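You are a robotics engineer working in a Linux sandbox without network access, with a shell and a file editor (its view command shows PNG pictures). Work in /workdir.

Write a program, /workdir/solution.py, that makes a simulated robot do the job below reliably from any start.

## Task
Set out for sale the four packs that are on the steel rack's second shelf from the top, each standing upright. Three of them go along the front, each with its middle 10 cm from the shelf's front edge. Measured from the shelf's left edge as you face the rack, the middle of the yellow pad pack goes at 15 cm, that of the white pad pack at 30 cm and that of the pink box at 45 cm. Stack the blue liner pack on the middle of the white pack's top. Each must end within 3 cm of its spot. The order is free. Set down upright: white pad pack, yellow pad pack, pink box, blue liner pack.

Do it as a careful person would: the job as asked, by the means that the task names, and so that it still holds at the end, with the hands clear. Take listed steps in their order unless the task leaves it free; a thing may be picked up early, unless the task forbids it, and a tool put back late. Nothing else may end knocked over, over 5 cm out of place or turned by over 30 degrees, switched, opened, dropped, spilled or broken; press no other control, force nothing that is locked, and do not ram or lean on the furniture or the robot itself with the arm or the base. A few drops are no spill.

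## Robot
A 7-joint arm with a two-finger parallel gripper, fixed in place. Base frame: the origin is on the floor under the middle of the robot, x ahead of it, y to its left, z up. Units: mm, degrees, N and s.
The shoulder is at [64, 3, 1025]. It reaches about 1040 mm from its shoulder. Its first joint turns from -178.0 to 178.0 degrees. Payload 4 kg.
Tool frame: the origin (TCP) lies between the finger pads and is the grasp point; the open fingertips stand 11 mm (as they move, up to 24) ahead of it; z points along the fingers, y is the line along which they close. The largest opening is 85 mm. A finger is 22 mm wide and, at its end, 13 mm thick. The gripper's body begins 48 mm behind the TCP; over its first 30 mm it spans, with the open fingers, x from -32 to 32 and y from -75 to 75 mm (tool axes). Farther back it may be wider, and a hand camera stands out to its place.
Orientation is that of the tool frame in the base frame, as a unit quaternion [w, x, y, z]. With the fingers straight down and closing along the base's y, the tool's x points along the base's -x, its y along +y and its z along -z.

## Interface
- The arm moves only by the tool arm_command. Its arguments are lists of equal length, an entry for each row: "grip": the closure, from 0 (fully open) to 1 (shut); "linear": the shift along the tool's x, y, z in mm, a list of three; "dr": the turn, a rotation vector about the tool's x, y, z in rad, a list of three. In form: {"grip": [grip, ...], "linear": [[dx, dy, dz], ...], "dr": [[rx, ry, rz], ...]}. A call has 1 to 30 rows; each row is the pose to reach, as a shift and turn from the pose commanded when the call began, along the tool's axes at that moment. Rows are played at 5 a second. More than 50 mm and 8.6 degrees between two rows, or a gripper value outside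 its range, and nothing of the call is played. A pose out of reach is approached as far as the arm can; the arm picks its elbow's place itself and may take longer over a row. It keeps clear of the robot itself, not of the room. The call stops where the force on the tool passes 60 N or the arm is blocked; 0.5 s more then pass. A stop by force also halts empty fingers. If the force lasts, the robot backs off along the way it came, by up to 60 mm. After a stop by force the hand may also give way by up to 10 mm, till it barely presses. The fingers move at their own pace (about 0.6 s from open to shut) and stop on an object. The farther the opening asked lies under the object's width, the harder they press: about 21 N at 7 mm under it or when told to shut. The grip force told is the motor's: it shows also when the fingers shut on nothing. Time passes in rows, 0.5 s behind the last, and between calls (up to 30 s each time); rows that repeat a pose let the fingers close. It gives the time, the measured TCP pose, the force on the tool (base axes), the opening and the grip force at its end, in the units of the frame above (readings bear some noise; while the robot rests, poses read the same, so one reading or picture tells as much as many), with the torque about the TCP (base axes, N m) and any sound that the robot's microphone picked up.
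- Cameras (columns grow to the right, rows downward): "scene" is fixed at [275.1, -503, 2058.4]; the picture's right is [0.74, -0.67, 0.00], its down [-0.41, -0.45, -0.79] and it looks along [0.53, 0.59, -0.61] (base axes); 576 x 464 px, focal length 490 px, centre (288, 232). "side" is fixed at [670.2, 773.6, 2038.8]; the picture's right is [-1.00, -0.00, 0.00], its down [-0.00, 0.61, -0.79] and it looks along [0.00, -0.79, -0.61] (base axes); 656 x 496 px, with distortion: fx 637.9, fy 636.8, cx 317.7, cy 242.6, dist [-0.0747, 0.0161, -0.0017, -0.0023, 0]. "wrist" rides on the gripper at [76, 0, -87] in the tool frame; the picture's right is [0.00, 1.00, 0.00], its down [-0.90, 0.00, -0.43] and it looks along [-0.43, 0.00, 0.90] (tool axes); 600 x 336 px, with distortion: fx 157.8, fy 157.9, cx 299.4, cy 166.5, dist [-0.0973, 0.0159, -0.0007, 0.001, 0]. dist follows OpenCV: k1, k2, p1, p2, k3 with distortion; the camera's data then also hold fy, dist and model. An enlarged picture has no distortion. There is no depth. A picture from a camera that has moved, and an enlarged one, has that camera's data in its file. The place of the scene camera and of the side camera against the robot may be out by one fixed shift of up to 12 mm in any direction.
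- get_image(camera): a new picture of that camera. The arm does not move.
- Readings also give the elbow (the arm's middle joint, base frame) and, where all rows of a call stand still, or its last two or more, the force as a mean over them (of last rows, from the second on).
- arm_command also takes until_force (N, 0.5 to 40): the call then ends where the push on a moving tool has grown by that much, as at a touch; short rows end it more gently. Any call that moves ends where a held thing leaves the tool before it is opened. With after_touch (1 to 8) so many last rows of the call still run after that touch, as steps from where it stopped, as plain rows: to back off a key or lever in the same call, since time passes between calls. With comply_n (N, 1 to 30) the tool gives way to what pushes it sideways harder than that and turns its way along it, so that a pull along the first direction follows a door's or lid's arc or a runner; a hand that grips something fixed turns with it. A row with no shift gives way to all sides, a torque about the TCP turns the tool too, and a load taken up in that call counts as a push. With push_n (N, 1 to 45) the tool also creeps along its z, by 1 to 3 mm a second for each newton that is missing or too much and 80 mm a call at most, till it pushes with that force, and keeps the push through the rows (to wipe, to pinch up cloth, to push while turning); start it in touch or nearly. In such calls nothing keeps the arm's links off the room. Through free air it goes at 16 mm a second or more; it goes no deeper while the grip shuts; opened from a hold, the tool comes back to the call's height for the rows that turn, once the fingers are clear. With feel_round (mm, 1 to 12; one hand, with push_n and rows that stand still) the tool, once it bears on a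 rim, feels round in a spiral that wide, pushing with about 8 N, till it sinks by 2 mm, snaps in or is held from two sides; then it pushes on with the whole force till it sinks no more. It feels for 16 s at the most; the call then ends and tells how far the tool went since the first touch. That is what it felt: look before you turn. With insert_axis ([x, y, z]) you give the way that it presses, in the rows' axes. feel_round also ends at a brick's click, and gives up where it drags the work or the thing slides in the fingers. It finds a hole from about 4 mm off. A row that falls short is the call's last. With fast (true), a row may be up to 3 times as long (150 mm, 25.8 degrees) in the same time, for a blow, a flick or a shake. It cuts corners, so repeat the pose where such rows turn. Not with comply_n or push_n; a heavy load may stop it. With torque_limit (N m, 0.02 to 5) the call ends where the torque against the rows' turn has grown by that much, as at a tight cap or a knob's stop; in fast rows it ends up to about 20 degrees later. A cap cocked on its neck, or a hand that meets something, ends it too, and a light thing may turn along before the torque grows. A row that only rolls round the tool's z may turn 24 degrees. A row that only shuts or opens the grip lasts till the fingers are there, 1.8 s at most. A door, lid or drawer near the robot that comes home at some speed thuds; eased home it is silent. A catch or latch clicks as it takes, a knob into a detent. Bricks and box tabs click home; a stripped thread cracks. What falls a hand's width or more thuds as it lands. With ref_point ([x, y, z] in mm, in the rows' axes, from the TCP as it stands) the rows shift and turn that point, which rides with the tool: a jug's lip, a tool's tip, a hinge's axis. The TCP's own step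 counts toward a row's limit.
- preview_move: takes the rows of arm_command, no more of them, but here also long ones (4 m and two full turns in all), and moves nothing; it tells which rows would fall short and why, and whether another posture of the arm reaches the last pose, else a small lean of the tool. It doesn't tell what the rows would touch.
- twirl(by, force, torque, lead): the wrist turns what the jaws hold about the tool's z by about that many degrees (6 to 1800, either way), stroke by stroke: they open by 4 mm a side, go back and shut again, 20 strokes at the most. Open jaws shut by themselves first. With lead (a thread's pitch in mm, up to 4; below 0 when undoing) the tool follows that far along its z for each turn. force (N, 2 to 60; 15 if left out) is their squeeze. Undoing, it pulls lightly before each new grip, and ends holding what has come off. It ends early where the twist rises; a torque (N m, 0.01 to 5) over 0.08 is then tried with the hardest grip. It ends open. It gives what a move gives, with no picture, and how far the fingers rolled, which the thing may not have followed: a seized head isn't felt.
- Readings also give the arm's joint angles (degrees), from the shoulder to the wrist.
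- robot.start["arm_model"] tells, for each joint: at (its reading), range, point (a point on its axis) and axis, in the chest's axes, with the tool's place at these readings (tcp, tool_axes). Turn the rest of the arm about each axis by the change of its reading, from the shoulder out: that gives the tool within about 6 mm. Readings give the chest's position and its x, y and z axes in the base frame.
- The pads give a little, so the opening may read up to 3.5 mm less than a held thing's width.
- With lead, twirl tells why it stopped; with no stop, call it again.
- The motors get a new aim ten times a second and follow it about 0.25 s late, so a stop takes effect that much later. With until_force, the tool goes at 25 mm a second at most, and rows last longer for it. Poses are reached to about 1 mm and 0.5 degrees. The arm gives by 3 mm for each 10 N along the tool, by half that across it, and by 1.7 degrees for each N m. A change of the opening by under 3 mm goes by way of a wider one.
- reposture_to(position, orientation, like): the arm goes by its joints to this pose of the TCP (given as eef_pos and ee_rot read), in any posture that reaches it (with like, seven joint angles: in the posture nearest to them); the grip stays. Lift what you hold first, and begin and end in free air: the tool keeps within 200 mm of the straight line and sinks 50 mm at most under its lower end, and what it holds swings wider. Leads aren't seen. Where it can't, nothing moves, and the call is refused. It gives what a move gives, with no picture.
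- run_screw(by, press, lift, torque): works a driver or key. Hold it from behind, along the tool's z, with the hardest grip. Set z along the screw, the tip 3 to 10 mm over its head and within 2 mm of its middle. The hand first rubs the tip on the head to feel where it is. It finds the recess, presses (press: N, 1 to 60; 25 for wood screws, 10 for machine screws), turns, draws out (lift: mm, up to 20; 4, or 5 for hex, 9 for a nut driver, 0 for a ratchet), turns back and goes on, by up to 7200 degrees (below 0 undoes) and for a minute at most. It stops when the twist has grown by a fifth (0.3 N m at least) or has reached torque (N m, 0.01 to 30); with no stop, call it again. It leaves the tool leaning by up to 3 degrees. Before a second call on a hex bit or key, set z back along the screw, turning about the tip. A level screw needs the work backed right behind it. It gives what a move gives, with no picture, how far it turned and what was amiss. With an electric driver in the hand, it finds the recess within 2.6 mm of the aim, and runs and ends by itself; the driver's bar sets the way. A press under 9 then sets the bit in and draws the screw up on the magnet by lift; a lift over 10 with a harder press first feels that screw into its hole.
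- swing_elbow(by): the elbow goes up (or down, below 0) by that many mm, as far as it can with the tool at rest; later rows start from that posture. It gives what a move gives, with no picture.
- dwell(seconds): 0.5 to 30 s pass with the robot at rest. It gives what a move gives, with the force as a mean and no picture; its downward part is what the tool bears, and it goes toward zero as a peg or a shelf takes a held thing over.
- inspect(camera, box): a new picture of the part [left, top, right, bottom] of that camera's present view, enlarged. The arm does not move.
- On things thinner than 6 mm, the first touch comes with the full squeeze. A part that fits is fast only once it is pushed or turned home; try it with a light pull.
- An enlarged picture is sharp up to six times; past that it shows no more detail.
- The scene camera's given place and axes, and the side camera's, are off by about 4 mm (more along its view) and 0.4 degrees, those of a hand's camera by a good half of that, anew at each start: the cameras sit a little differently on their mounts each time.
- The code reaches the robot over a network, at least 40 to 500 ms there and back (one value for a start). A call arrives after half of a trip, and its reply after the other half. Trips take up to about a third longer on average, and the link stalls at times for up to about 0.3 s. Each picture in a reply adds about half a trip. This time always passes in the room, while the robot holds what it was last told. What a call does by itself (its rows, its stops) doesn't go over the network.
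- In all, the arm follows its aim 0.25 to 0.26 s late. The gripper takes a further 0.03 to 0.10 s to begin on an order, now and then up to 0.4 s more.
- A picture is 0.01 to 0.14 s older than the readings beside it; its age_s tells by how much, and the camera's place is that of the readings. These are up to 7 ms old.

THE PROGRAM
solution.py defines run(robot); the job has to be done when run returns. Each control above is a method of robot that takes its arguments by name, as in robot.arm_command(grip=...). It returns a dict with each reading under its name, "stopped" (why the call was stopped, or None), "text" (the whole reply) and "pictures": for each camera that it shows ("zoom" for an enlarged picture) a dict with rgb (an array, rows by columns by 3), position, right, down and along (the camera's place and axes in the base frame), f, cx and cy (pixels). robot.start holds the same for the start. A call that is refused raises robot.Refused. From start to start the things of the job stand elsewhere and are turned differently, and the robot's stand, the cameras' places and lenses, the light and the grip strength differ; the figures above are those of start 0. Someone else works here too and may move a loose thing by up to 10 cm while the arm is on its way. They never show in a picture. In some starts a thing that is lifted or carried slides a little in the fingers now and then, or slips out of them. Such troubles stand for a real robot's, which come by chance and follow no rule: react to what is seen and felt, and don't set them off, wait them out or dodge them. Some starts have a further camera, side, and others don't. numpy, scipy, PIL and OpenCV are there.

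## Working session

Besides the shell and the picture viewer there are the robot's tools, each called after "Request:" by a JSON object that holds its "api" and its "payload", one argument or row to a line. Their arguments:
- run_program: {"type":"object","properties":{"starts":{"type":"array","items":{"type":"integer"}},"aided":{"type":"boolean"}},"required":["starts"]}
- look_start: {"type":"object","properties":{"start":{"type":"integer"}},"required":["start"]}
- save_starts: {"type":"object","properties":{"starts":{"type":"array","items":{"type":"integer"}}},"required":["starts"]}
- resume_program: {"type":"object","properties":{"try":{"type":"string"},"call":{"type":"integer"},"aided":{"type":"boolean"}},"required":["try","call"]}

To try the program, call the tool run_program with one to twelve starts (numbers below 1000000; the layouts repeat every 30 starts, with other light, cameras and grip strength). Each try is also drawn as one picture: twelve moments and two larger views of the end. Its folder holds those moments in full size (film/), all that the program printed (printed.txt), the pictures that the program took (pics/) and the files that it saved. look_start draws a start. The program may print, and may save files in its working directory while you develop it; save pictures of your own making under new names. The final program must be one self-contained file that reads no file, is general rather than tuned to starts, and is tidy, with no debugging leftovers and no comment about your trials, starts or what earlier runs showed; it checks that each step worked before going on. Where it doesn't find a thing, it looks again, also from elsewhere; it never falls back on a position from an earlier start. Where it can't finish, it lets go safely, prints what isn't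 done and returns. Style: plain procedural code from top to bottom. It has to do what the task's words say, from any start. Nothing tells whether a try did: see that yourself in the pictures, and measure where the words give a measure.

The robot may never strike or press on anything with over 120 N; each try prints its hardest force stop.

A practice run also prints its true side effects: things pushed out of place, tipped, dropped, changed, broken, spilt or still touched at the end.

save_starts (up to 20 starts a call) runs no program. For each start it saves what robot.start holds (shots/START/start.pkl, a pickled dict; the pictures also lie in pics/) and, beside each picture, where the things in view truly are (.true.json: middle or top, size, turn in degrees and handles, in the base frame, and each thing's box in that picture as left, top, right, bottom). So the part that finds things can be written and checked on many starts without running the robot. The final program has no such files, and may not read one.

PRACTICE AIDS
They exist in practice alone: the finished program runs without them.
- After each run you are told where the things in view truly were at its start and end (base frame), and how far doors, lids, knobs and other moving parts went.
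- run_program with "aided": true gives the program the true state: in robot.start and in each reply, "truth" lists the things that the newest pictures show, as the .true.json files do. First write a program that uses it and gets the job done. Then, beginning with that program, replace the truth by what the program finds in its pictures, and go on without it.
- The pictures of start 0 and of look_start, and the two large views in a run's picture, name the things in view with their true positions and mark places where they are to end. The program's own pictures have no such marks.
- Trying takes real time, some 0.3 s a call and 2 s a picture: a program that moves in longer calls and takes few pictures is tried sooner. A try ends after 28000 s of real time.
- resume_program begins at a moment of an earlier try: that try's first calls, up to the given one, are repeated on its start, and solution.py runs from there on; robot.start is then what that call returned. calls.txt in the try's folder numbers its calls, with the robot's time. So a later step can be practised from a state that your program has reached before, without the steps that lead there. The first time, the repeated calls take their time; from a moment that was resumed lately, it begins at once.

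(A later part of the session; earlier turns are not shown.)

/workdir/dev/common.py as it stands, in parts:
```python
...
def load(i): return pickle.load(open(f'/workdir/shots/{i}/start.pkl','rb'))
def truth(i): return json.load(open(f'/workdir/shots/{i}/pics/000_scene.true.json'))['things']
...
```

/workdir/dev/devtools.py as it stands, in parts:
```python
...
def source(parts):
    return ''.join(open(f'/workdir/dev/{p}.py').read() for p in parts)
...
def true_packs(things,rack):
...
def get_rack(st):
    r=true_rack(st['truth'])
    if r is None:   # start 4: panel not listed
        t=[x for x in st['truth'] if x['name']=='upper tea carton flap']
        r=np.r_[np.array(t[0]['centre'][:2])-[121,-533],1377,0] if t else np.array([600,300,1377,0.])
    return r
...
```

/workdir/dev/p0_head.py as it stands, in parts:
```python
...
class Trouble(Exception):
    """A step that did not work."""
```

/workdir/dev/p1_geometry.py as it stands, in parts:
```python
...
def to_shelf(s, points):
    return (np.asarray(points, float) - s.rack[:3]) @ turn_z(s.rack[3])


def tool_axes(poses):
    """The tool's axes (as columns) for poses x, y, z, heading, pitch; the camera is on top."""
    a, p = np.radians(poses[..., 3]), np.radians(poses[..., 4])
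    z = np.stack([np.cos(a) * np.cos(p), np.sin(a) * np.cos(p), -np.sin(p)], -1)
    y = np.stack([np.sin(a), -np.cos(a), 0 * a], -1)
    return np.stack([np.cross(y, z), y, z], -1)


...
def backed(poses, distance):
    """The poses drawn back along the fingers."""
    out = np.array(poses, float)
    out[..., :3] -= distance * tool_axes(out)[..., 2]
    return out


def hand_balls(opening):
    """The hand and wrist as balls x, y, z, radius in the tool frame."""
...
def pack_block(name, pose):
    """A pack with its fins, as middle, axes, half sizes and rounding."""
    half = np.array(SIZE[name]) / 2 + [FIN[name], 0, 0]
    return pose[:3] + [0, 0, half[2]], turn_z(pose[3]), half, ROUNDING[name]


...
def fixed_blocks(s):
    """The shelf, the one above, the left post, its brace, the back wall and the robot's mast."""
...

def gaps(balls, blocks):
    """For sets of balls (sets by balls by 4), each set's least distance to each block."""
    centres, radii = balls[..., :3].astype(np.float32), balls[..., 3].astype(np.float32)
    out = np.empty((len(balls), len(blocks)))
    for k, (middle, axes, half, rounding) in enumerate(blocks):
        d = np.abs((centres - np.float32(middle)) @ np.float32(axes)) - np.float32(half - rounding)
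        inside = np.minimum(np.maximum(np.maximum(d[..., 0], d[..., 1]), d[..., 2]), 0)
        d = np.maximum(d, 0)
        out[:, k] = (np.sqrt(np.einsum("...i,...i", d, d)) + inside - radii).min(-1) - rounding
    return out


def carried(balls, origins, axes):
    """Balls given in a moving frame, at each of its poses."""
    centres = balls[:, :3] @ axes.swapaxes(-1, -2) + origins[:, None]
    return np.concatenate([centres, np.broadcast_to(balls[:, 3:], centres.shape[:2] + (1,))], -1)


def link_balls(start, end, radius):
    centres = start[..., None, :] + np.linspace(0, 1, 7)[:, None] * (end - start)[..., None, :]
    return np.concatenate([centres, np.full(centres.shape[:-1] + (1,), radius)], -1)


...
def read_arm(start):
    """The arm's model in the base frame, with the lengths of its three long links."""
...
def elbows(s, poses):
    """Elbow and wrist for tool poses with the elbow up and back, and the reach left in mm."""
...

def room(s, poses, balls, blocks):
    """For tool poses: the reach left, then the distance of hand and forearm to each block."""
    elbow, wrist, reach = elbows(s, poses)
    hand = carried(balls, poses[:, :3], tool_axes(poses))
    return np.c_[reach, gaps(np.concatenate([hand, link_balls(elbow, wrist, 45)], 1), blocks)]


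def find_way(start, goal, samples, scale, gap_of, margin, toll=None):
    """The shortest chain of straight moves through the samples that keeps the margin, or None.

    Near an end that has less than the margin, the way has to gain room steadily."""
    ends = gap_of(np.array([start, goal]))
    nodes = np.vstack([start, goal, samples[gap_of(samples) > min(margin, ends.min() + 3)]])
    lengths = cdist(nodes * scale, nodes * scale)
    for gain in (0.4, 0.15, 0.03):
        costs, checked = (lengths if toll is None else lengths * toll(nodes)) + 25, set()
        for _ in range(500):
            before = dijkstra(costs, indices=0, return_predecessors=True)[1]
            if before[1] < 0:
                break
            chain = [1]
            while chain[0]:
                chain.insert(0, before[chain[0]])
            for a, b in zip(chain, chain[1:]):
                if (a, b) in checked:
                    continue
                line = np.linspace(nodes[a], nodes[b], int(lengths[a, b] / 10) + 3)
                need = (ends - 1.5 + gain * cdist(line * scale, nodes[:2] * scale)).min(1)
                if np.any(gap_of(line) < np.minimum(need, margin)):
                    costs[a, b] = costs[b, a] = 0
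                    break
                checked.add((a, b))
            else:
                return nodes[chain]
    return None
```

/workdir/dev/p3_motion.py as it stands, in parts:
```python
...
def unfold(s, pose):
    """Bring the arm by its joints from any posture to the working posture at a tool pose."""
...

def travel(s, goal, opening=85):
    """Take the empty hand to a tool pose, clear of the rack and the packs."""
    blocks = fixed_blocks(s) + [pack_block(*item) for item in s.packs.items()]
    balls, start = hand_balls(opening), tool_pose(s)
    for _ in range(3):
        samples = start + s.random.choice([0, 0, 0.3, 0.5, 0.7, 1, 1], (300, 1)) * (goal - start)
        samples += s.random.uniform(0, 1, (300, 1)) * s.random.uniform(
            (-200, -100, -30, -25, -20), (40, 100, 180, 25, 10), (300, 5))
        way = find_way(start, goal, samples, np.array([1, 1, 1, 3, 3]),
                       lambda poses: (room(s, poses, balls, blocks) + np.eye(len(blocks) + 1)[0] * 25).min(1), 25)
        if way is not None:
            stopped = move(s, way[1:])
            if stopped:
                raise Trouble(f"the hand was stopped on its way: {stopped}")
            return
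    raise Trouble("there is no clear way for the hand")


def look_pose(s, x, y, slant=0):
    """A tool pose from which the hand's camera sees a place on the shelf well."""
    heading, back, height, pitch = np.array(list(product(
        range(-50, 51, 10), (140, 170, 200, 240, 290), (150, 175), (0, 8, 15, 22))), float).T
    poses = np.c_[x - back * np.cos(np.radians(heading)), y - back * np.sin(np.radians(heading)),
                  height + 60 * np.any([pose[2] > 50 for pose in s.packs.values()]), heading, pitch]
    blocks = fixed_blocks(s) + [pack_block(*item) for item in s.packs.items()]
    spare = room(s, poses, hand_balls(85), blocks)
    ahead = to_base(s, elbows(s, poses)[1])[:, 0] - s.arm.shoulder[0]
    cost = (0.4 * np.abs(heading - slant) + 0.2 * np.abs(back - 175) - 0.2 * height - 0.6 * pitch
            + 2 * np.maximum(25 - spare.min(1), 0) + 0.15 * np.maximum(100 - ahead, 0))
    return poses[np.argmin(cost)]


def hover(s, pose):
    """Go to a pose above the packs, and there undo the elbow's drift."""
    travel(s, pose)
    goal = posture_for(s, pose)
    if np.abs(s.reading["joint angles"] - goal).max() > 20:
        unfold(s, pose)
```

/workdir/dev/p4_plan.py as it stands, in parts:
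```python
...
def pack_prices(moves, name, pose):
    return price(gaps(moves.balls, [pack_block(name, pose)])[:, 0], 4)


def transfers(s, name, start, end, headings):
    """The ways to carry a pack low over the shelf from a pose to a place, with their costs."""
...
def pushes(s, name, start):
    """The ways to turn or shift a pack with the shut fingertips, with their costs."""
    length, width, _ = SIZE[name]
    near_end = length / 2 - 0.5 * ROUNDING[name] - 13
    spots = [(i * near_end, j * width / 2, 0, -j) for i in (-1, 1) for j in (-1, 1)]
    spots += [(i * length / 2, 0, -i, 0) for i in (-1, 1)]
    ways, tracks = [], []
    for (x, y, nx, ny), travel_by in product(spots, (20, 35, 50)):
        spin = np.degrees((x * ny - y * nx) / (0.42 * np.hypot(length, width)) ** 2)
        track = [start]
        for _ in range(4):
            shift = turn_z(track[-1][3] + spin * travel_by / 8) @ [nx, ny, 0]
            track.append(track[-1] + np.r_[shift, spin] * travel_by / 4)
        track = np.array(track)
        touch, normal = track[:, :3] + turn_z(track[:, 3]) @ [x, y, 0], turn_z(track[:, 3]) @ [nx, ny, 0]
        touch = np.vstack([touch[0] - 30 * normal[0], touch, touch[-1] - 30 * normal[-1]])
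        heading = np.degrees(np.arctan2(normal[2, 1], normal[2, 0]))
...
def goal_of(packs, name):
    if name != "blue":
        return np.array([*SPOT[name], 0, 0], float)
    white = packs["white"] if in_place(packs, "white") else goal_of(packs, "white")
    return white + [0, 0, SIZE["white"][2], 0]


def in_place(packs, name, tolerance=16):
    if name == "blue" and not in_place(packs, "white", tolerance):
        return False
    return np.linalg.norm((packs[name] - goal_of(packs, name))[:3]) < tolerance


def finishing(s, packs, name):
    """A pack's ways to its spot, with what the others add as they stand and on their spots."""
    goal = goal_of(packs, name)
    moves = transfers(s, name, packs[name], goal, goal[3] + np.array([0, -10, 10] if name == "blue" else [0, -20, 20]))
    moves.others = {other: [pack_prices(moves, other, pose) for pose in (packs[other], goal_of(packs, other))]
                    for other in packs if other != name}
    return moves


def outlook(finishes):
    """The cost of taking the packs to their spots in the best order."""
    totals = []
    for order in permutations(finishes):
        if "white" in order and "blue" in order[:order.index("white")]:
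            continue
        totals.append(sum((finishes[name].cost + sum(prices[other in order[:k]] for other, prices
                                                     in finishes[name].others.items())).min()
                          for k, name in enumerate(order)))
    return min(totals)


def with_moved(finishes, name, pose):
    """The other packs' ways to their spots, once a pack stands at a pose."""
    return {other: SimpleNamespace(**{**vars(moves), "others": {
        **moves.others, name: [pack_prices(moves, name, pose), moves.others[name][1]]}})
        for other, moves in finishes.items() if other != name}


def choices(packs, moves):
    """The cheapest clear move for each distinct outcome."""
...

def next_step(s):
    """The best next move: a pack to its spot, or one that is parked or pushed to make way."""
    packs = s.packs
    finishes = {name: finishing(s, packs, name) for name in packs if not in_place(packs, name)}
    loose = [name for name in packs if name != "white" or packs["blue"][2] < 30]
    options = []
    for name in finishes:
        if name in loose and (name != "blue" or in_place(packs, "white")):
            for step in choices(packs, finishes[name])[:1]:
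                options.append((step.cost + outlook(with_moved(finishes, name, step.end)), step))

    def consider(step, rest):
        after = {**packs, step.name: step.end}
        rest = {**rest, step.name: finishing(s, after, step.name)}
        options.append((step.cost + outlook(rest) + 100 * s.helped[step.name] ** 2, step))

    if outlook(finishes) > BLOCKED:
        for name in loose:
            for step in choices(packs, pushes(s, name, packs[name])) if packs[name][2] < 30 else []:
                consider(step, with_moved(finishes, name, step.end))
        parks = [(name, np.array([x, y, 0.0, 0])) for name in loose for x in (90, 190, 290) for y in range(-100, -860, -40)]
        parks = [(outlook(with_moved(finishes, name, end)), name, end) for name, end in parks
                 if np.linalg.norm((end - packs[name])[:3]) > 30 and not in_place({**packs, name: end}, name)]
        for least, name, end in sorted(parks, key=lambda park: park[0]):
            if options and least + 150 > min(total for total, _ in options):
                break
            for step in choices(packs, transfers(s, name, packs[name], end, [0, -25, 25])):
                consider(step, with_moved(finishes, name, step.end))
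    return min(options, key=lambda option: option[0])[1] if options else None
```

View /workdir/pics/lay.png

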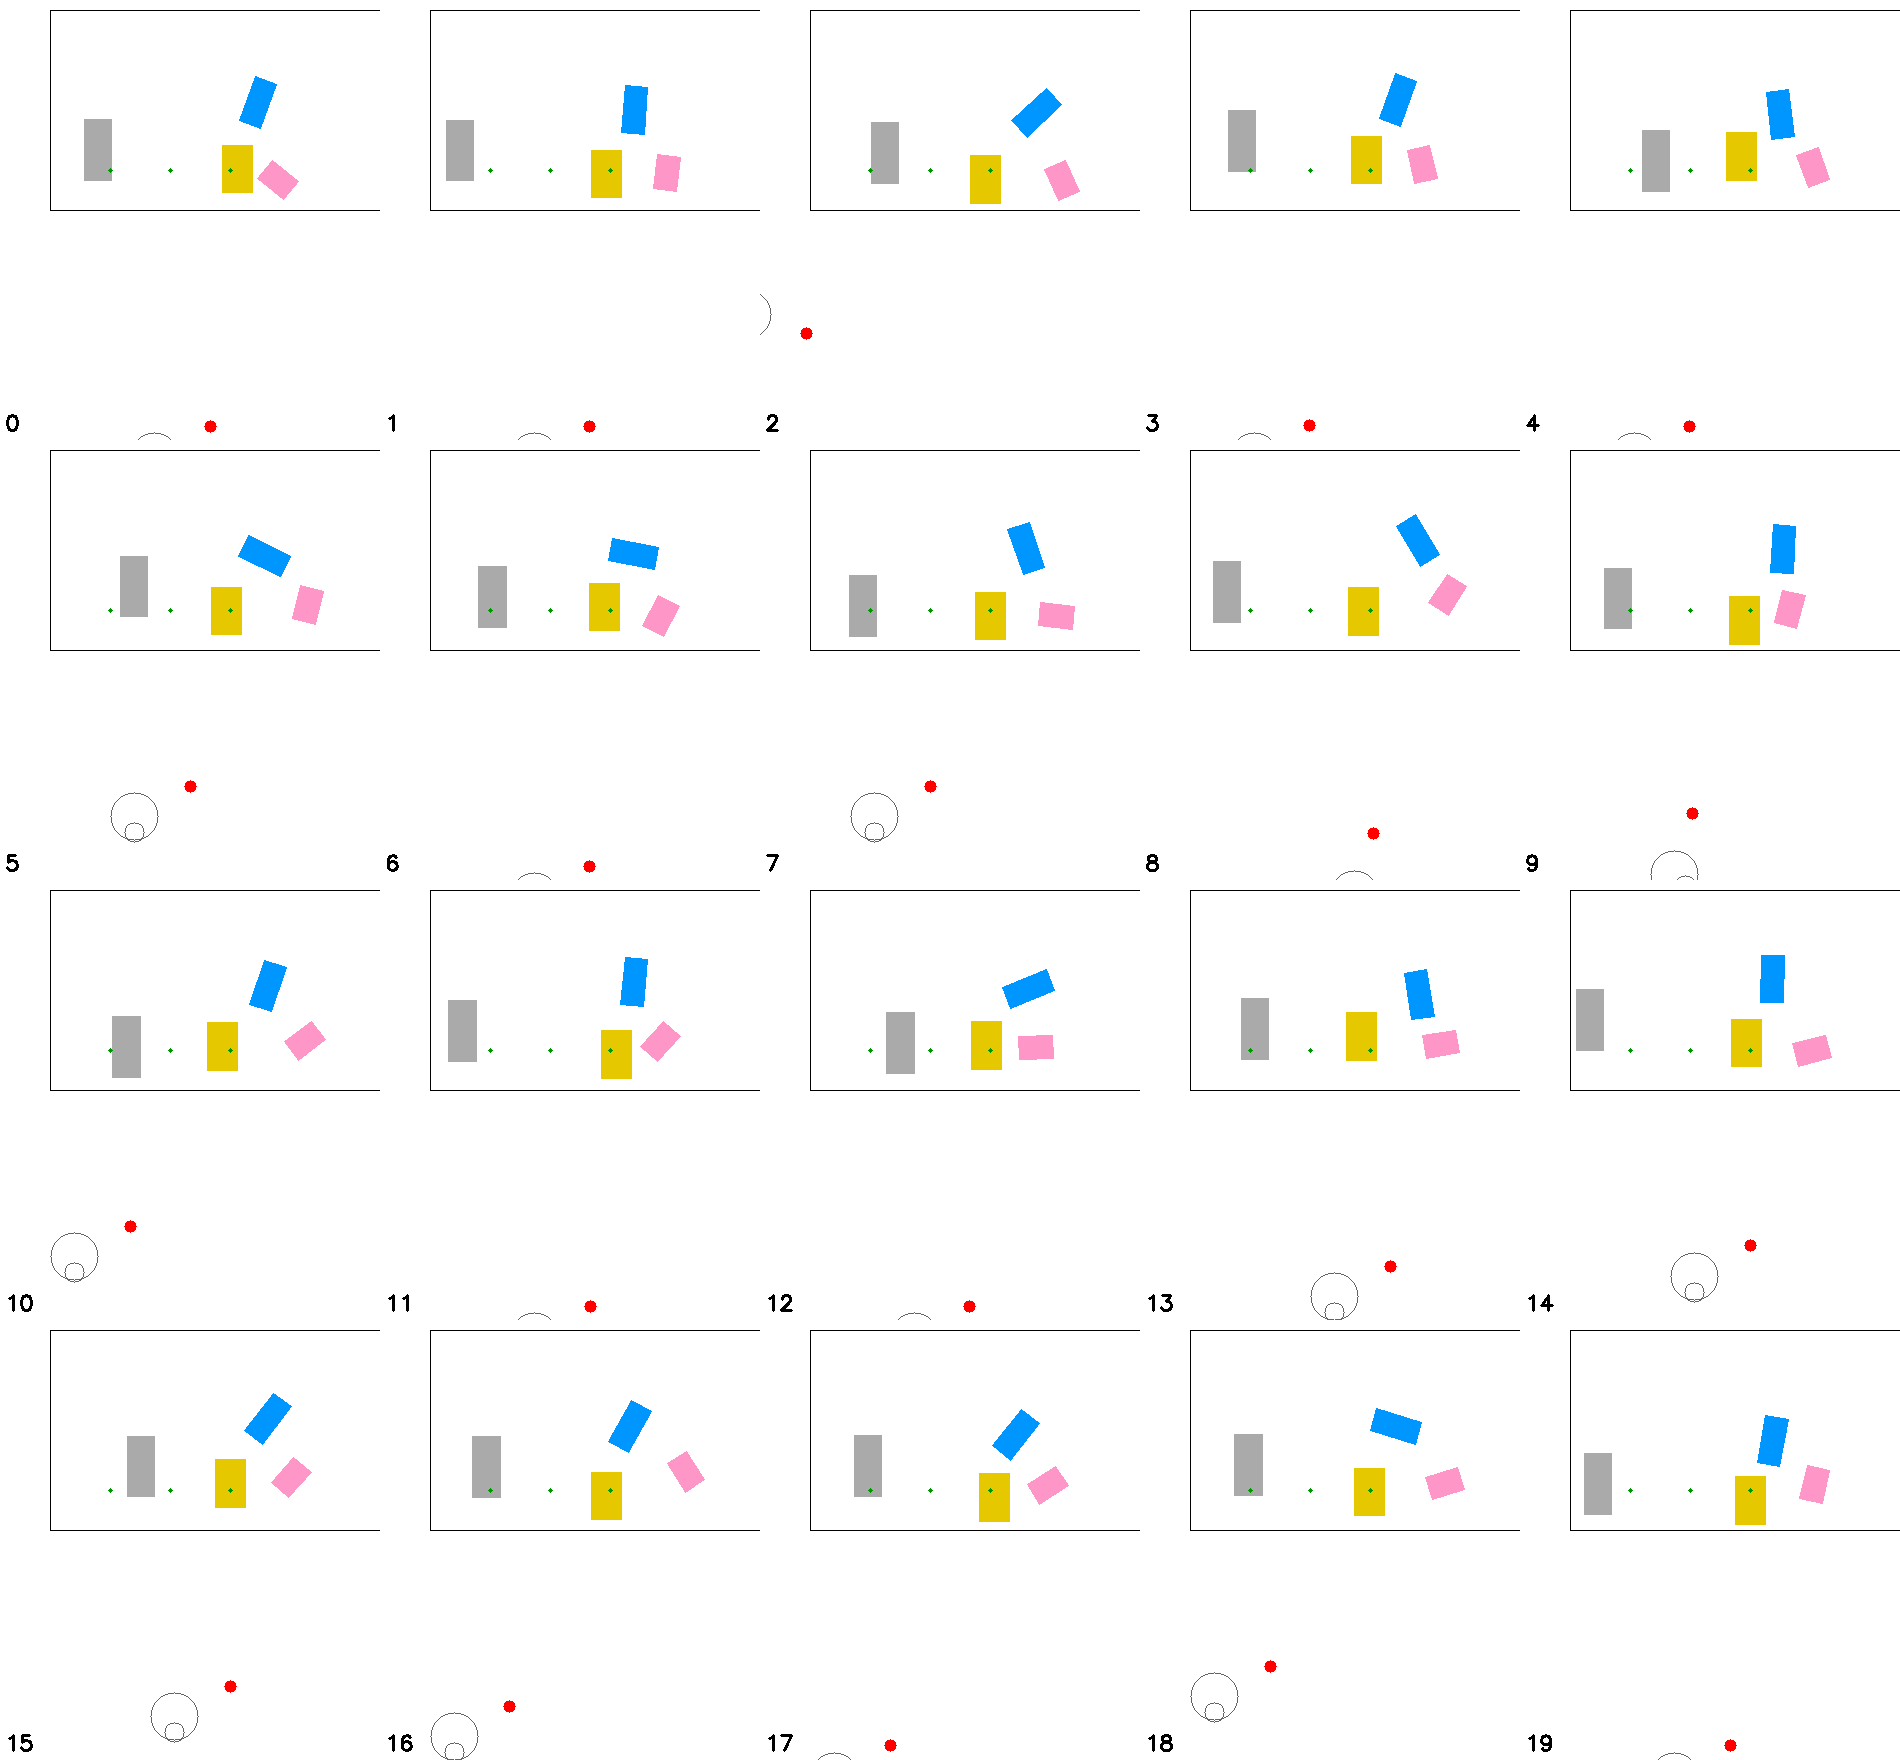

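View /workdir/pics/mont.png

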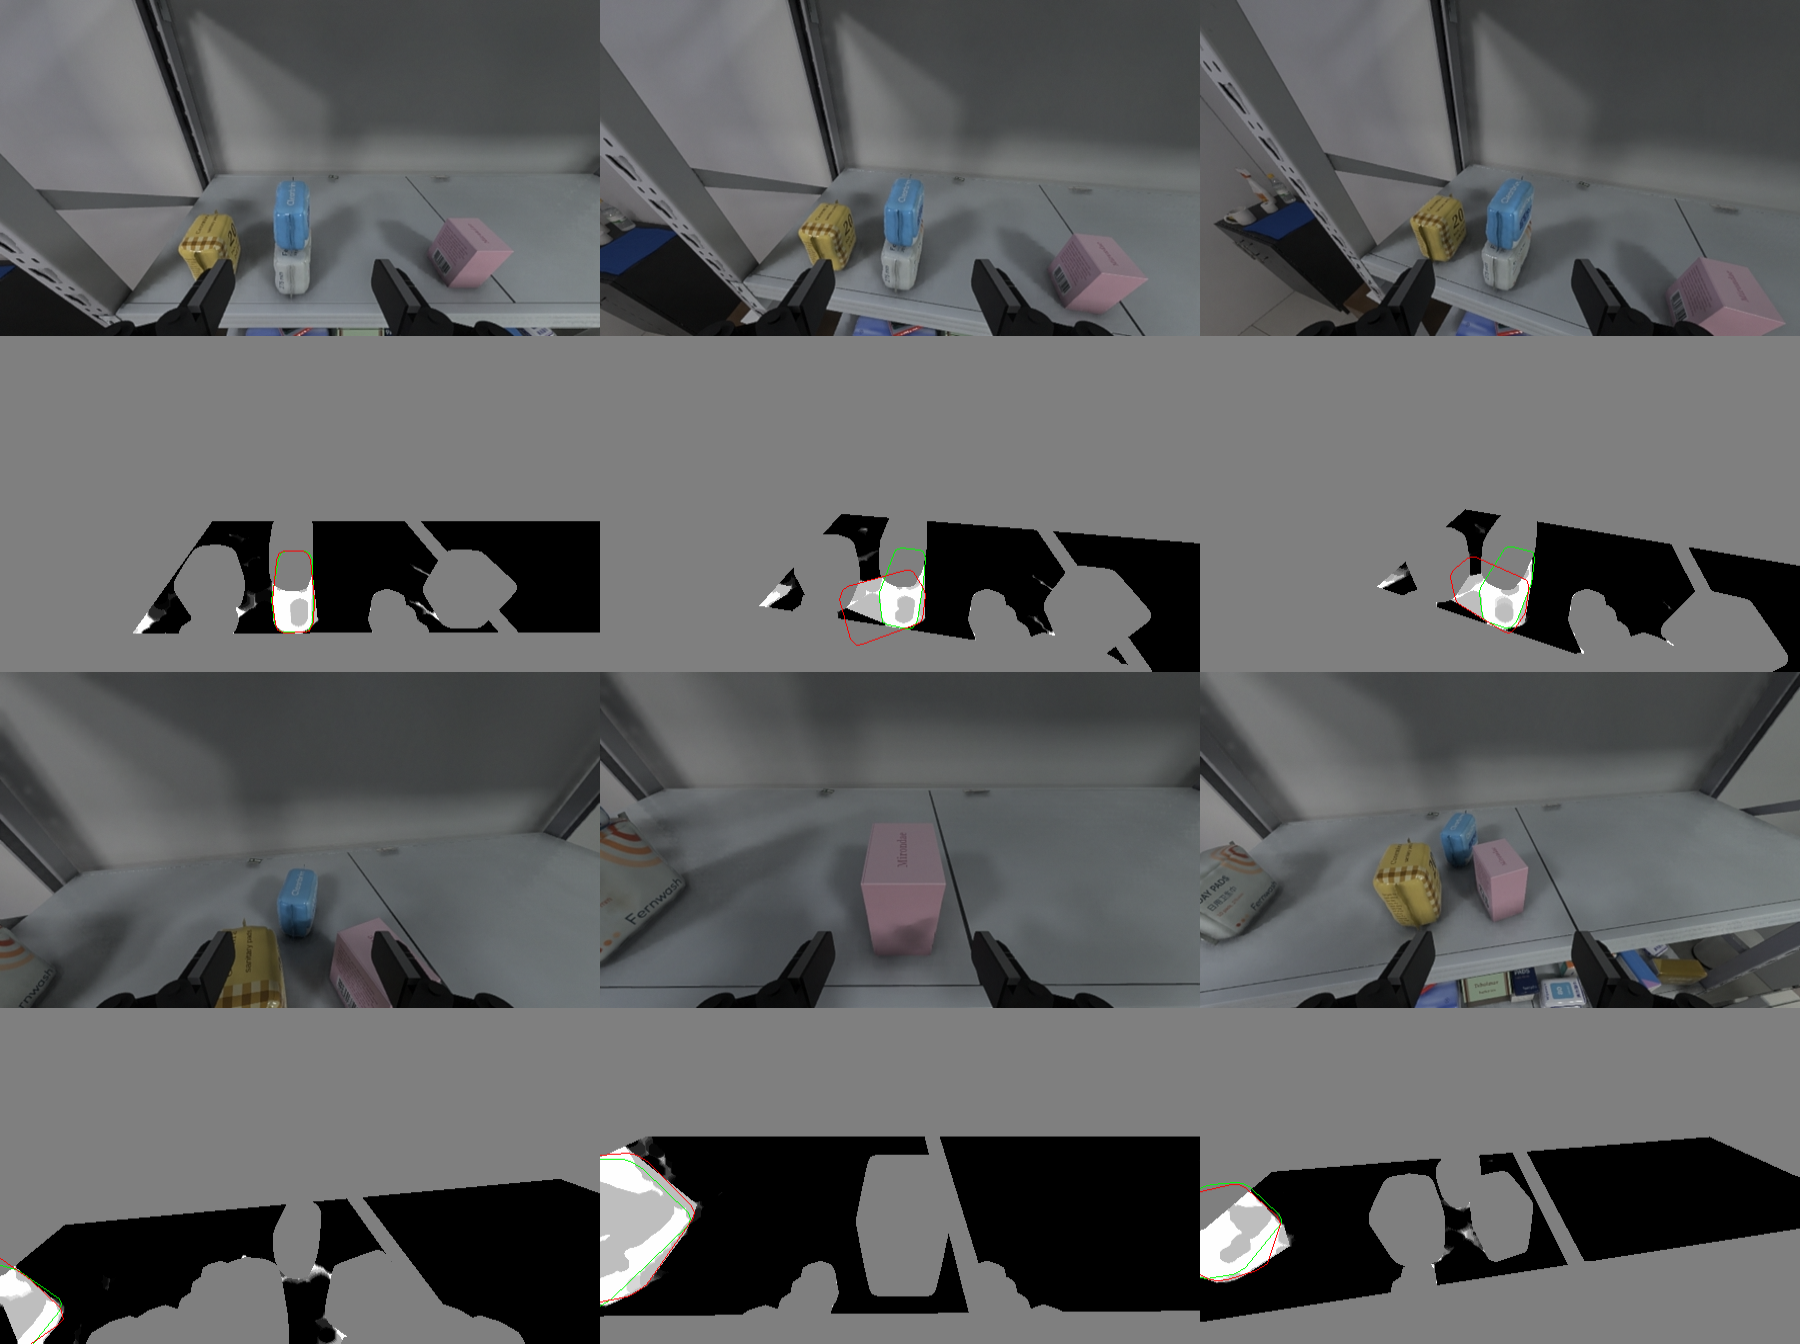

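```bash
cd /workdir; cat > dev/t_travel.py <<'E'
import sys; sys.path.insert(0,'/workdir/dev')
from devtools import *
from common import load,truth
exec(source(['p0_head','p1_geometry','p3_motion']))
np.set_printoptions(precision=0,suppress=True,linewidth=190)
i=3; st=load(i); tr=truth(i); rack=get_rack(dict(truth=tr)); P={k:v[:4].copy() for k,v in true_packs(tr,rack).items()}
P['white']=np.array([290,-297,0,3.])
s=SimpleNamespace(rack=rack,arm=read_arm(st),packs=P,random=np.random.default_rng(0))
blocks = fixed_blocks(s) + [pack_block(*item) for item in s.packs.items()]
a=np.array([182,-298,72,0,15.]); b=look_pose(s,103,-581,13); print(b)
print(room(s,np.array([a,b,backed(a,30),backed(a,60),backed(a,100),backed(a,150),a+[0,0,30,0,0],a+[-30,0,60,0,0]]),hand_balls(85),blocks))
E
python dev/t_travel.py; sed -i 's/0.42 \* np.hypot/0.3 * np.hypot/' dev/p4_plan.py; (timeout 500 python dev/t_plan.py 6 14 15 16 17 > /tmp/a.txt & timeout 500 python dev/t_plan.py 12 18 19 13 7 > /tmp/b.txt; wait); cat /tmp/a.txt /tmp/b.txt
```

```text
[ -64. -551.  175.  -10.   22.]
[[ 71.  36. 252. 231. 226. 326. 219. 158.  30.  28. 168. 133.]
 [ 28. 170. 182. 477. 486. 563. 204. 164. 329. 140. 144. 280.]
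 [ 83.  43. 244. 227. 227. 355. 196. 136.  55.  28. 171. 145.]
 [ 94.  51. 236. 223. 228. 384. 175. 117.  83.  28. 178. 162.]
 [107.  62. 226. 221. 230. 422. 151.  98. 121.  41. 187. 189.]
 [119.  91. 216. 221. 234. 471. 128.  87. 170.  62. 200. 227.]
 [ 48.  66. 222. 231. 225. 326. 229. 169.  34.  30. 169. 136.]
 [ 42.  96. 192. 227. 225. 356. 214. 154.  71.  44. 176. 156.]]
6 28 w:carry[ 290. -300.    0.](75,p15) p:carry[  90. -820.    0.](88,p8) y(74,p22) b:push[ 273. -543.    9.](135,p16) w(73,p15) b(83,p8) p(83,p8)
14 132 y:carry[ 290. -180.    0.](76,p22) p:carry[  90. -660.    0.](71,p15) b:carry[ 290. -420.    0.](68,p22) p:carry[  90. -620.    0.](66,p22) b:carry[ 290. -460.    0.](66,p22) w:push[204. -50.   0.](229,p30) y:push[ 325. -180.    0.](202,p30) p:carry[  90. -580.    0.](66,p22) b:carry[ 290. -420.    0.](67,p22) y:push[ 345. -180.    0.](209,p30) p(69,p22) p:carry[  90. -580.    0.](69,p22) p(69,p22) w:push[224. -50.   0.](219,p30)
15 11 w(90,p40) w:carry[ 290. -300.    0.](71,p22) y(91,p40) w(83,p22) b(80,p22) p(70,p22)
16 10 p:push[ 190. -651.  120.](117,p22) w:carry[ 290. -300.    0.](71,p22) y(74,p22) w(71,p22) b(75,p22) p(89,p15)
17 6 w:carry[ 290. -300.    0.](74,p15) y(74,p22) w(73,p15) b(102,p8) p(72,p15)
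12 92 p:push[ 125. -558.  -53.](109,p30) w:carry[ 290. -300.    0.](75,p15) y(74,p22) p:carry[  90. -580.    0.](68,p15) w(73,p15) y:carry[  90. -100.    0.](67,p22) y(67,p22) y:carry[  90. -100.    0.](67,p22) y(67,p22) w:carry[ 190. -300.    0.](68,p22) w(68,p22) p:carry[  90. -620.    0.](66,p22) b:push[ 299. -557. -138.](129,p16) p(70,p22)
18 13 w:carry[ 290. -300.    0.](73,p22) y(79,p30) b:push[ 303. -500.  143.](127,p30) w(71,p22) b(79,p30) p(81,p30)
19 127 y:carry[ 290. -220.    0.](80,p8) p:carry[  90. -660.    0.](67,p22) b:carry[ 290. -460.    0.](74,p8) p:carry[  90. -620.    0.](66,p22) b:carry[ 290. -500.    0.](74,p8) y:carry[ 290. -140.   25.](105,p8) w:push[144. -70.   0.](209,p30) p:carry[  90. -660.    0.](66,p22) b:carry[ 290. -460.    0.](73,p8) p(71,p22) p:carry[  90. -580.    0.](69,p22) p(69,p22) w:push[164. -70.   0.](210,p30) y:push[ 308. -132.   25.](219,p16)
13 28 w:carry[ 290. -300.    0.](74,p22) y(75,p22) p:carry[  90. -740.    0.](93,p15) w(83,p22) b(76,p22) p(74,p22)
7 20 y:carry[ 290. -220.    0.](86,p30) p:carry[  90. -740.    0.](83,p15) w:push[ 101. -114.   26.](220,p30) y:carry[ 290. -180.    0.](75,p30) w(71,p22) y(86,p30) b(76,p22) p(74,p22)
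```

```bash
cd /workdir; cat runs/010_start3/printed.txt | cut -c1-600; grep -n -B1 -A12 ' 76\.' runs/010_start3/calls.txt | cut -c1-200 | head -50; cat >> dev/t_travel.py <<'E'
def move(s,way): print(way)
def tool_pose(s): return a
for k in range(6):
    t0=time.time()
    try: travel(s,b)
    except Trouble as e: print(e)
    print(time.time()-t0)
E
python dev/t_travel.py | tail -30
```

```text
carry w [ 290. -300.    0.]; there is no clear way for the hand
carry p [  90. -620.    0.]; carry y [ 100. -150.    0.]; carry w [ 100. -300.    0.]; carry b [ 102. -301.   -2.]; carry b [ 290. -460.    0.]; carry b [  93. -302.    1.]; carry b [ 290. -460.    0.]; push w [ 150. -304.   -3.]; carry w [ 100. -300.    0.]; carry b [ 105. -298.    4.]; carry p [ 100. -450.    0.]; 
[ -64. -551.  175.  -10.   22.]
[[ 71.  36. 252. 231. 226. 326. 219. 158.  30.  28. 168. 133.]
 [ 28. 170. 182. 477. 486. 563. 204. 164. 329. 140. 144. 280.]
 [ 83.  43. 244. 227. 227. 355. 196. 136.  55.  28. 171. 145.]
 [ 94.  51. 236. 223. 228. 384. 175. 117.  83.  28. 178. 162.]
 [107.  62. 226. 221. 230. 422. 151.  98. 121.  41. 187. 189.]
 [119.  91. 216. 221. 234. 471. 128.  87. 170.  62. 200. 227.]
 [ 48.  66. 222. 231. 225. 326. 229. 169.  34.  30. 169. 136.]
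 [ 42.  96. 192. 227. 225. 356. 214. 154.  71.  44. 176. 156.]]
there is no clear way for the hand
15.68990159034729
there is no clear way for the hand
17.043556928634644
[[ 103. -313.  141.   -8.   15.]
 [ -64. -551.  175.  -10.   22.]]
5.924026727676392
[[  70. -309.  107.  -12.   24.]
 [ -64. -551.  175.  -10.   22.]]
1.9145846366882324
[[ 151. -301.  142.   10.   19.]
 [ -64. -551.  175.  -10.   22.]]
2.142167568206787
[[ 132. -300.  143.  -10.   12.]
 [ -64. -551.  175.  -10.   22.]]
1.828498125076294
```

```bash
cd /workdir; python - <<'E'
import re
def sub(f,a,b,cnt=1):
    t=open(f).read(); assert a in t,(f,a); open(f,'w').write(t.replace(a,b,cnt))
def cut(f,start,end,new):
    t=open(f).read(); i=t.index(start); j=t.index(end,i) if end else len(t); open(f,'w').write(t[:i]+new+t[j:])

cut('dev/p3_motion.py','def travel(','def look_pose(','''def travel(s, goal, opening=85):
    """Take the empty hand to a tool pose, clear of the rack and the packs."""
    blocks, balls, start = all_blocks(s), hand_balls(opening), tool_pose(s)
    samples = np.array([backed(end, back) + [0, 0, up, 0, 0] for end in (start, goal)
                        for back in (0, 40, 90, 150, 220) for up in (0, 50, 110, 170) if back + up])
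    for _ in range(4):
        way = find_way(start, goal, samples, np.array([1, 1, 1, 3, 3]),
                       lambda poses: room(s, poses, balls, blocks), 25)
        if way is not None:
            stopped = move(s, way[1:])
            if stopped:
                raise Trouble(f"the hand was stopped on its way: {stopped}")
            return
        samples = start + s.random.choice([0, 0, 0.5, 1, 1], (60, 1)) * (goal - start)
        samples += s.random.uniform(0, 1, (60, 1)) * s.random.uniform(
            (-200, -100, -30, -25, -20), (40, 100, 180, 25, 10), (60, 5))
    raise Trouble("there is no clear way for the hand")


''')
sub('dev/p3_motion.py','''    blocks = fixed_blocks(s) + [pack_block(*item) for item in s.packs.items()]
    spare = room(s, poses, hand_balls(85), blocks)
''','''    spare = room(s, poses, hand_balls(85), all_blocks(s))
''')
sub('dev/p3_motion.py','2 * np.maximum(25 - spare.min(1), 0)','2 * np.maximum(40 - spare, 0)')
cut('dev/p3_motion.py','def hover(',None,'''def hover(s, pose):
    """Go to a pose above the packs; by the joints if the hand cannot, or if the elbow has drifted."""
    try:
        travel(s, pose)
        drifted = np.linalg.norm(to_shelf(s, s.reading["elbow"]) - elbows(s, pose[None])[0][0]) > 45
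    except Trouble:
        drifted = True
    if drifted:
        unfold(s, pose)
''')
cut('dev/p1_geometry.py','def room(','def find_way(','''def room(s, poses, balls, blocks):
    """For tool poses, the least distance of hand and forearm to the blocks and the reach's end."""
    elbow, wrist, reach = elbows(s, poses)
    hand = carried(balls, poses[:, :3], tool_axes(poses))
    gap = gaps(np.concatenate([hand, link_balls(elbow, wrist, 45)], 1), blocks).min(1)
    return np.minimum(gap, np.where(reach < 0, 10 * reach, reach + 15) + 15)


''')
sub('dev/p1_geometry.py','def find_way(start, goal, samples, scale, gap_of, margin, toll=None):','def find_way(start, goal, samples, scale, gap_of, margin):')
sub('dev/p1_geometry.py','(lengths if toll is None else lengths * toll(nodes)) + 25, set()','lengths + 25, set()')
sub('dev/p1_geometry.py','''def gaps(''','''def all_blocks(s):
    return fixed_blocks(s) + [pack_block(*item) for item in s.packs.items()]


def gaps(''')

# planner
sub('dev/p4_plan.py','''    spots = [(i * near_end, j * width / 2, 0, -j) for i in (-1, 1) for j in (-1, 1)]
    spots += [(i * length / 2, 0, -i, 0) for i in (-1, 1)]
    ways, tracks = [], []
    for (x, y, nx, ny), travel_by in product(spots, (20, 35, 50)):
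''','''    spots = [(i * near_end, j * width / 2, 0, -j) for i in (-1, 1) for j in (-1, 1)]
    spots += [(i * length / 2, 0, -i * np.cos(a), np.sin(a)) for i in (-1, 1) for a in (0, -0.2, 0.2)]
    ways, tracks = [], []
    for (x, y, nx, ny), travel_by in product(spots, (12, 22, 35, 50)):
''')
cut('dev/p4_plan.py','def finishing(','def outlook(','''def finishing(s, packs, name, with_push=False):
    """A pack's ways to its spot, with what the others add as they stand and on their spots.

    With with_push, a pack that cannot be grasped gets the pushes that would help instead."""
    goal = goal_of(packs, name)
    headings = goal[3] + np.array([0, -1, 1]) * (10 if name == "blue" else 20)
    moves = transfers(s, name, packs[name], goal, headings)
    if with_push and moves.cost.min() > BLOCKED and packs[name][2] < 30:
        moves = pushes(s, name, packs[name])
        for end in np.unique(moves.ends[moves.cost < BLOCKED], axis=0):
            moves.cost[np.all(moves.ends == end, 1)] += transfers(s, name, end, goal, headings[:1]).cost.min()
    moves.others = {other: [pack_prices(moves, other, pose) for pose in (packs[other], goal_of(packs, other))]
                    for other in packs if other != name}
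    return moves


''')
cut('dev/p4_plan.py','def next_step(',None,'''def next_step(s):
    """The best next move: a pack to its spot, or one that is parked or pushed to make way."""
    packs = s.packs
    finishes = {name: finishing(s, packs, name, True) for name in packs if not in_place(packs, name)}
    loose = [name for name in packs if name != "white" or packs["blue"][2] < 30]
    now, options = outlook(finishes), []
    for name, moves in finishes.items():
        if moves.kind == "carry" and name in loose and (name != "blue" or in_place(packs, "white")):
            for step in choices(packs, moves)[:1]:
                options.append((step.cost + outlook(with_moved(finishes, name, step.end)), step))

    def consider(step):
        own = finishing(s, {**packs, step.name: step.end}, step.name)
        after = outlook({**with_moved(finishes, step.name, step.end), step.name: own})
        if after < now - 10:
            options.append((step.cost + after + 100 * s.helped[step.name] ** 2, step))

    if now > 130 * len(finishes) + 100 or not options:
        for name in loose:
            for step in choices(packs, pushes(s, name, packs[name])) if packs[name][2] < 30 else []:
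                consider(step)
        places = [np.array([x, y, 0.0, 0]) for x in (90, 190, 290) for y in range(-100, -860, -40)]
        parks = [(outlook(with_moved(finishes, name, end)), name, end) for name in loose for end in places
                 if np.linalg.norm((end - packs[name])[:3]) > 30 and not in_place({**packs, name: end}, name)]
        for least, name, end in sorted(parks, key=lambda park: park[0]):
            if least + 70 > now or options and least + 150 > min(total for total, _ in options):
                break
            for step in choices(packs, transfers(s, name, packs[name], end, [0, -25, 25])):
                consider(step)
    return min(options, key=lambda option: option[0])[1] if options else None
''')
E
sed -i 's/print(room(s,np.array.*//' dev/t_travel.py; python dev/t_travel.py | tail -8
(timeout 550 python dev/t_plan.py 14 6 15 16 17 0 1 2 3 4 > /tmp/a.txt 2>&1 & timeout 550 python dev/t_plan.py 19 12 18 13 7 5 8 9 10 11 > /tmp/b.txt 2>&1; wait); cat /tmp/a.txt /tmp/b.txt
```

```text
 [ -64. -551.  175.  -10.   22.]]
0.02539992332458496
[[  95. -298.  145.    0.   15.]
 [ -64. -551.  175.  -10.   22.]]
0.03703498840332031
[[  95. -298.  145.    0.   15.]
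 [ -64. -551.  175.  -10.   22.]]
0.03972053527832031
14 197 y:carry[ 290. -180.    0.](76,p22) p:carry[  90. -660.    0.](71,p15) p(71,p22) p:carry[  90. -660.    0.](71,p22) p(71,p22) p:carry[  90. -660.    0.](71,p22) p(71,p22) p:carry[  90. -660.    0.](71,p22) p(71,p22) p:carry[  90. -660.    0.](71,p22) p(71,p22) p:carry[  90. -660.    0.](71,p22) p(71,p22) p:carry[  90. -660.    0.](71,p22)
6 62 w:carry[ 290. -300.    0.](75,p15) y(74,p22) w(73,p15) p(69,p22) p:carry[  90. -580.    0.](69,p22) p(69,p22) p:carry[  90. -580.    0.](69,p22) p(69,p22) p:carry[  90. -580.    0.](69,p22) p(69,p22) p:carry[  90. -580.    0.](69,p22) p(69,p22) p:carry[  90. -580.    0.](69,p22) p(69,p22)
15 12 w(90,p40) w:carry[ 290. -300.    0.](71,p22) y(91,p40) w(83,p22) b(80,p22) p(70,p22)
16 14 w:carry[ 290. -300.    0.](71,p22) y(74,p22) w(71,p22) b(75,p22) p:push[ 151. -661.   -5.](124,p22) p(78,p8)
17 8 w:carry[ 290. -300.    0.](74,p15) y(74,p22) w(73,p15) b(102,p8) p(72,p15)
0 18 p:carry[  90. -620.    0.](90,p8) w:carry[ 290. -300.    0.](75,p15) y(74,p22) w(73,p15) b(81,p15) p(70,p22)
1 100 y:carry[  90. -180.    0.](74,p22) p:carry[  90. -660.    0.](67,p22) p(71,p22) p:carry[  90. -660.    0.](71,p22) p(71,p22) p:carry[  90. -660.    0.](71,p22) p(71,p22) y:push[ 140. -180.    0.](201,p30) p:carry[  90. -660.    0.](71,p22) p(71,p22) p:carry[  90. -660.    0.](71,p22) p(71,p22) p:carry[  90. -660.    0.](71,p22) p(71,p22)
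2 31 w:carry[ 290. -300.    0.](71,p22) y(76,p15) b:carry[  90. -460.    0.](75,p15) w(71,p22) b(76,p8) p:push[ 116. -648.  111.](125,p22) p(88,p15)
3 10 w:carry[ 290. -300.    0.](73,p15) p:carry[  90. -620.    0.](68,p15) y(74,p22) w(73,p15) b(82,p8) p(70,p22)
4 12 w:carry[ 290. -300.    0.](76,p15) p:carry[  90. -660.    0.](77,p8) y(73,p22) w(73,p15) b(85,p8) p(73,p15)
19 81 y:carry[  90. -180.    0.](83,p22) p(75,p22) p:carry[  90. -660.    0.](72,p22) p(72,p22) p:carry[  90. -620.    0.](70,p22) p(70,p22) p:carry[  90. -620.    0.](70,p22) p(70,p22) p:carry[  90. -620.    0.](70,p22) p(70,p22) p:carry[  90. -620.    0.](70,p22) p(70,p22) p:carry[  90. -620.    0.](70,p22) p(70,p22)
12 25 w:carry[ 290. -300.    0.](75,p15) y(75,p22) w(73,p15) p:push[ 135. -581. -149.](101,p30) p(76,p8) STUCK
18 12 w:carry[ 290. -300.    0.](73,p22) y(79,p30) w(71,p22) p(71,p22) STUCK
13 37 w:carry[ 290. -300.    0.](74,p22) y(75,p22) p:carry[  90. -740.    0.](93,p15) w(83,p22) b(76,p22) p(74,p22)
7 104 y:carry[ 290. -220.    0.](86,p30) p:carry[  90. -740.    0.](83,p15) y:push[ 312. -217.   -9.](214,p30) p(74,p22) p:carry[  90. -740.    0.](74,p22) p(74,p22) p:carry[  90. -740.    0.](74,p22) p(74,p22) w:push[ 155. -135.   19.](216,p30) w(70,p22) y(95,p30) p:carry[  90. -740.    0.](74,p22) b(76,p22) p(74,p22)
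5 15 w:carry[ 290. -300.    0.](94,p40) y(93,p8) w(79,p30) p(71,p22) STUCK
8 14 w:carry[ 290. -300.    0.](79,p22) p:carry[ 190. -780.    0.](71,p15) y(73,p22) w(71,p22) b(84,p8) p(77,p15)
9 24 w:carry[ 290. -300.    0.](72,p22) y(74,p22) p:carry[  90. -660.    0.](68,p22) w(71,p22) b(75,p22) p(71,p22)
10 9 w:carry[ 290. -300.    0.](73,p30) y(78,p30) w(71,p22) b(85,p22) p(71,p22)
11 26 w:carry[ 290. -300.    0.](93,p15) y(74,p22) p:carry[  90. -660.    0.](68,p22) w(73,p15) b(80,p15) p(71,p22)
```

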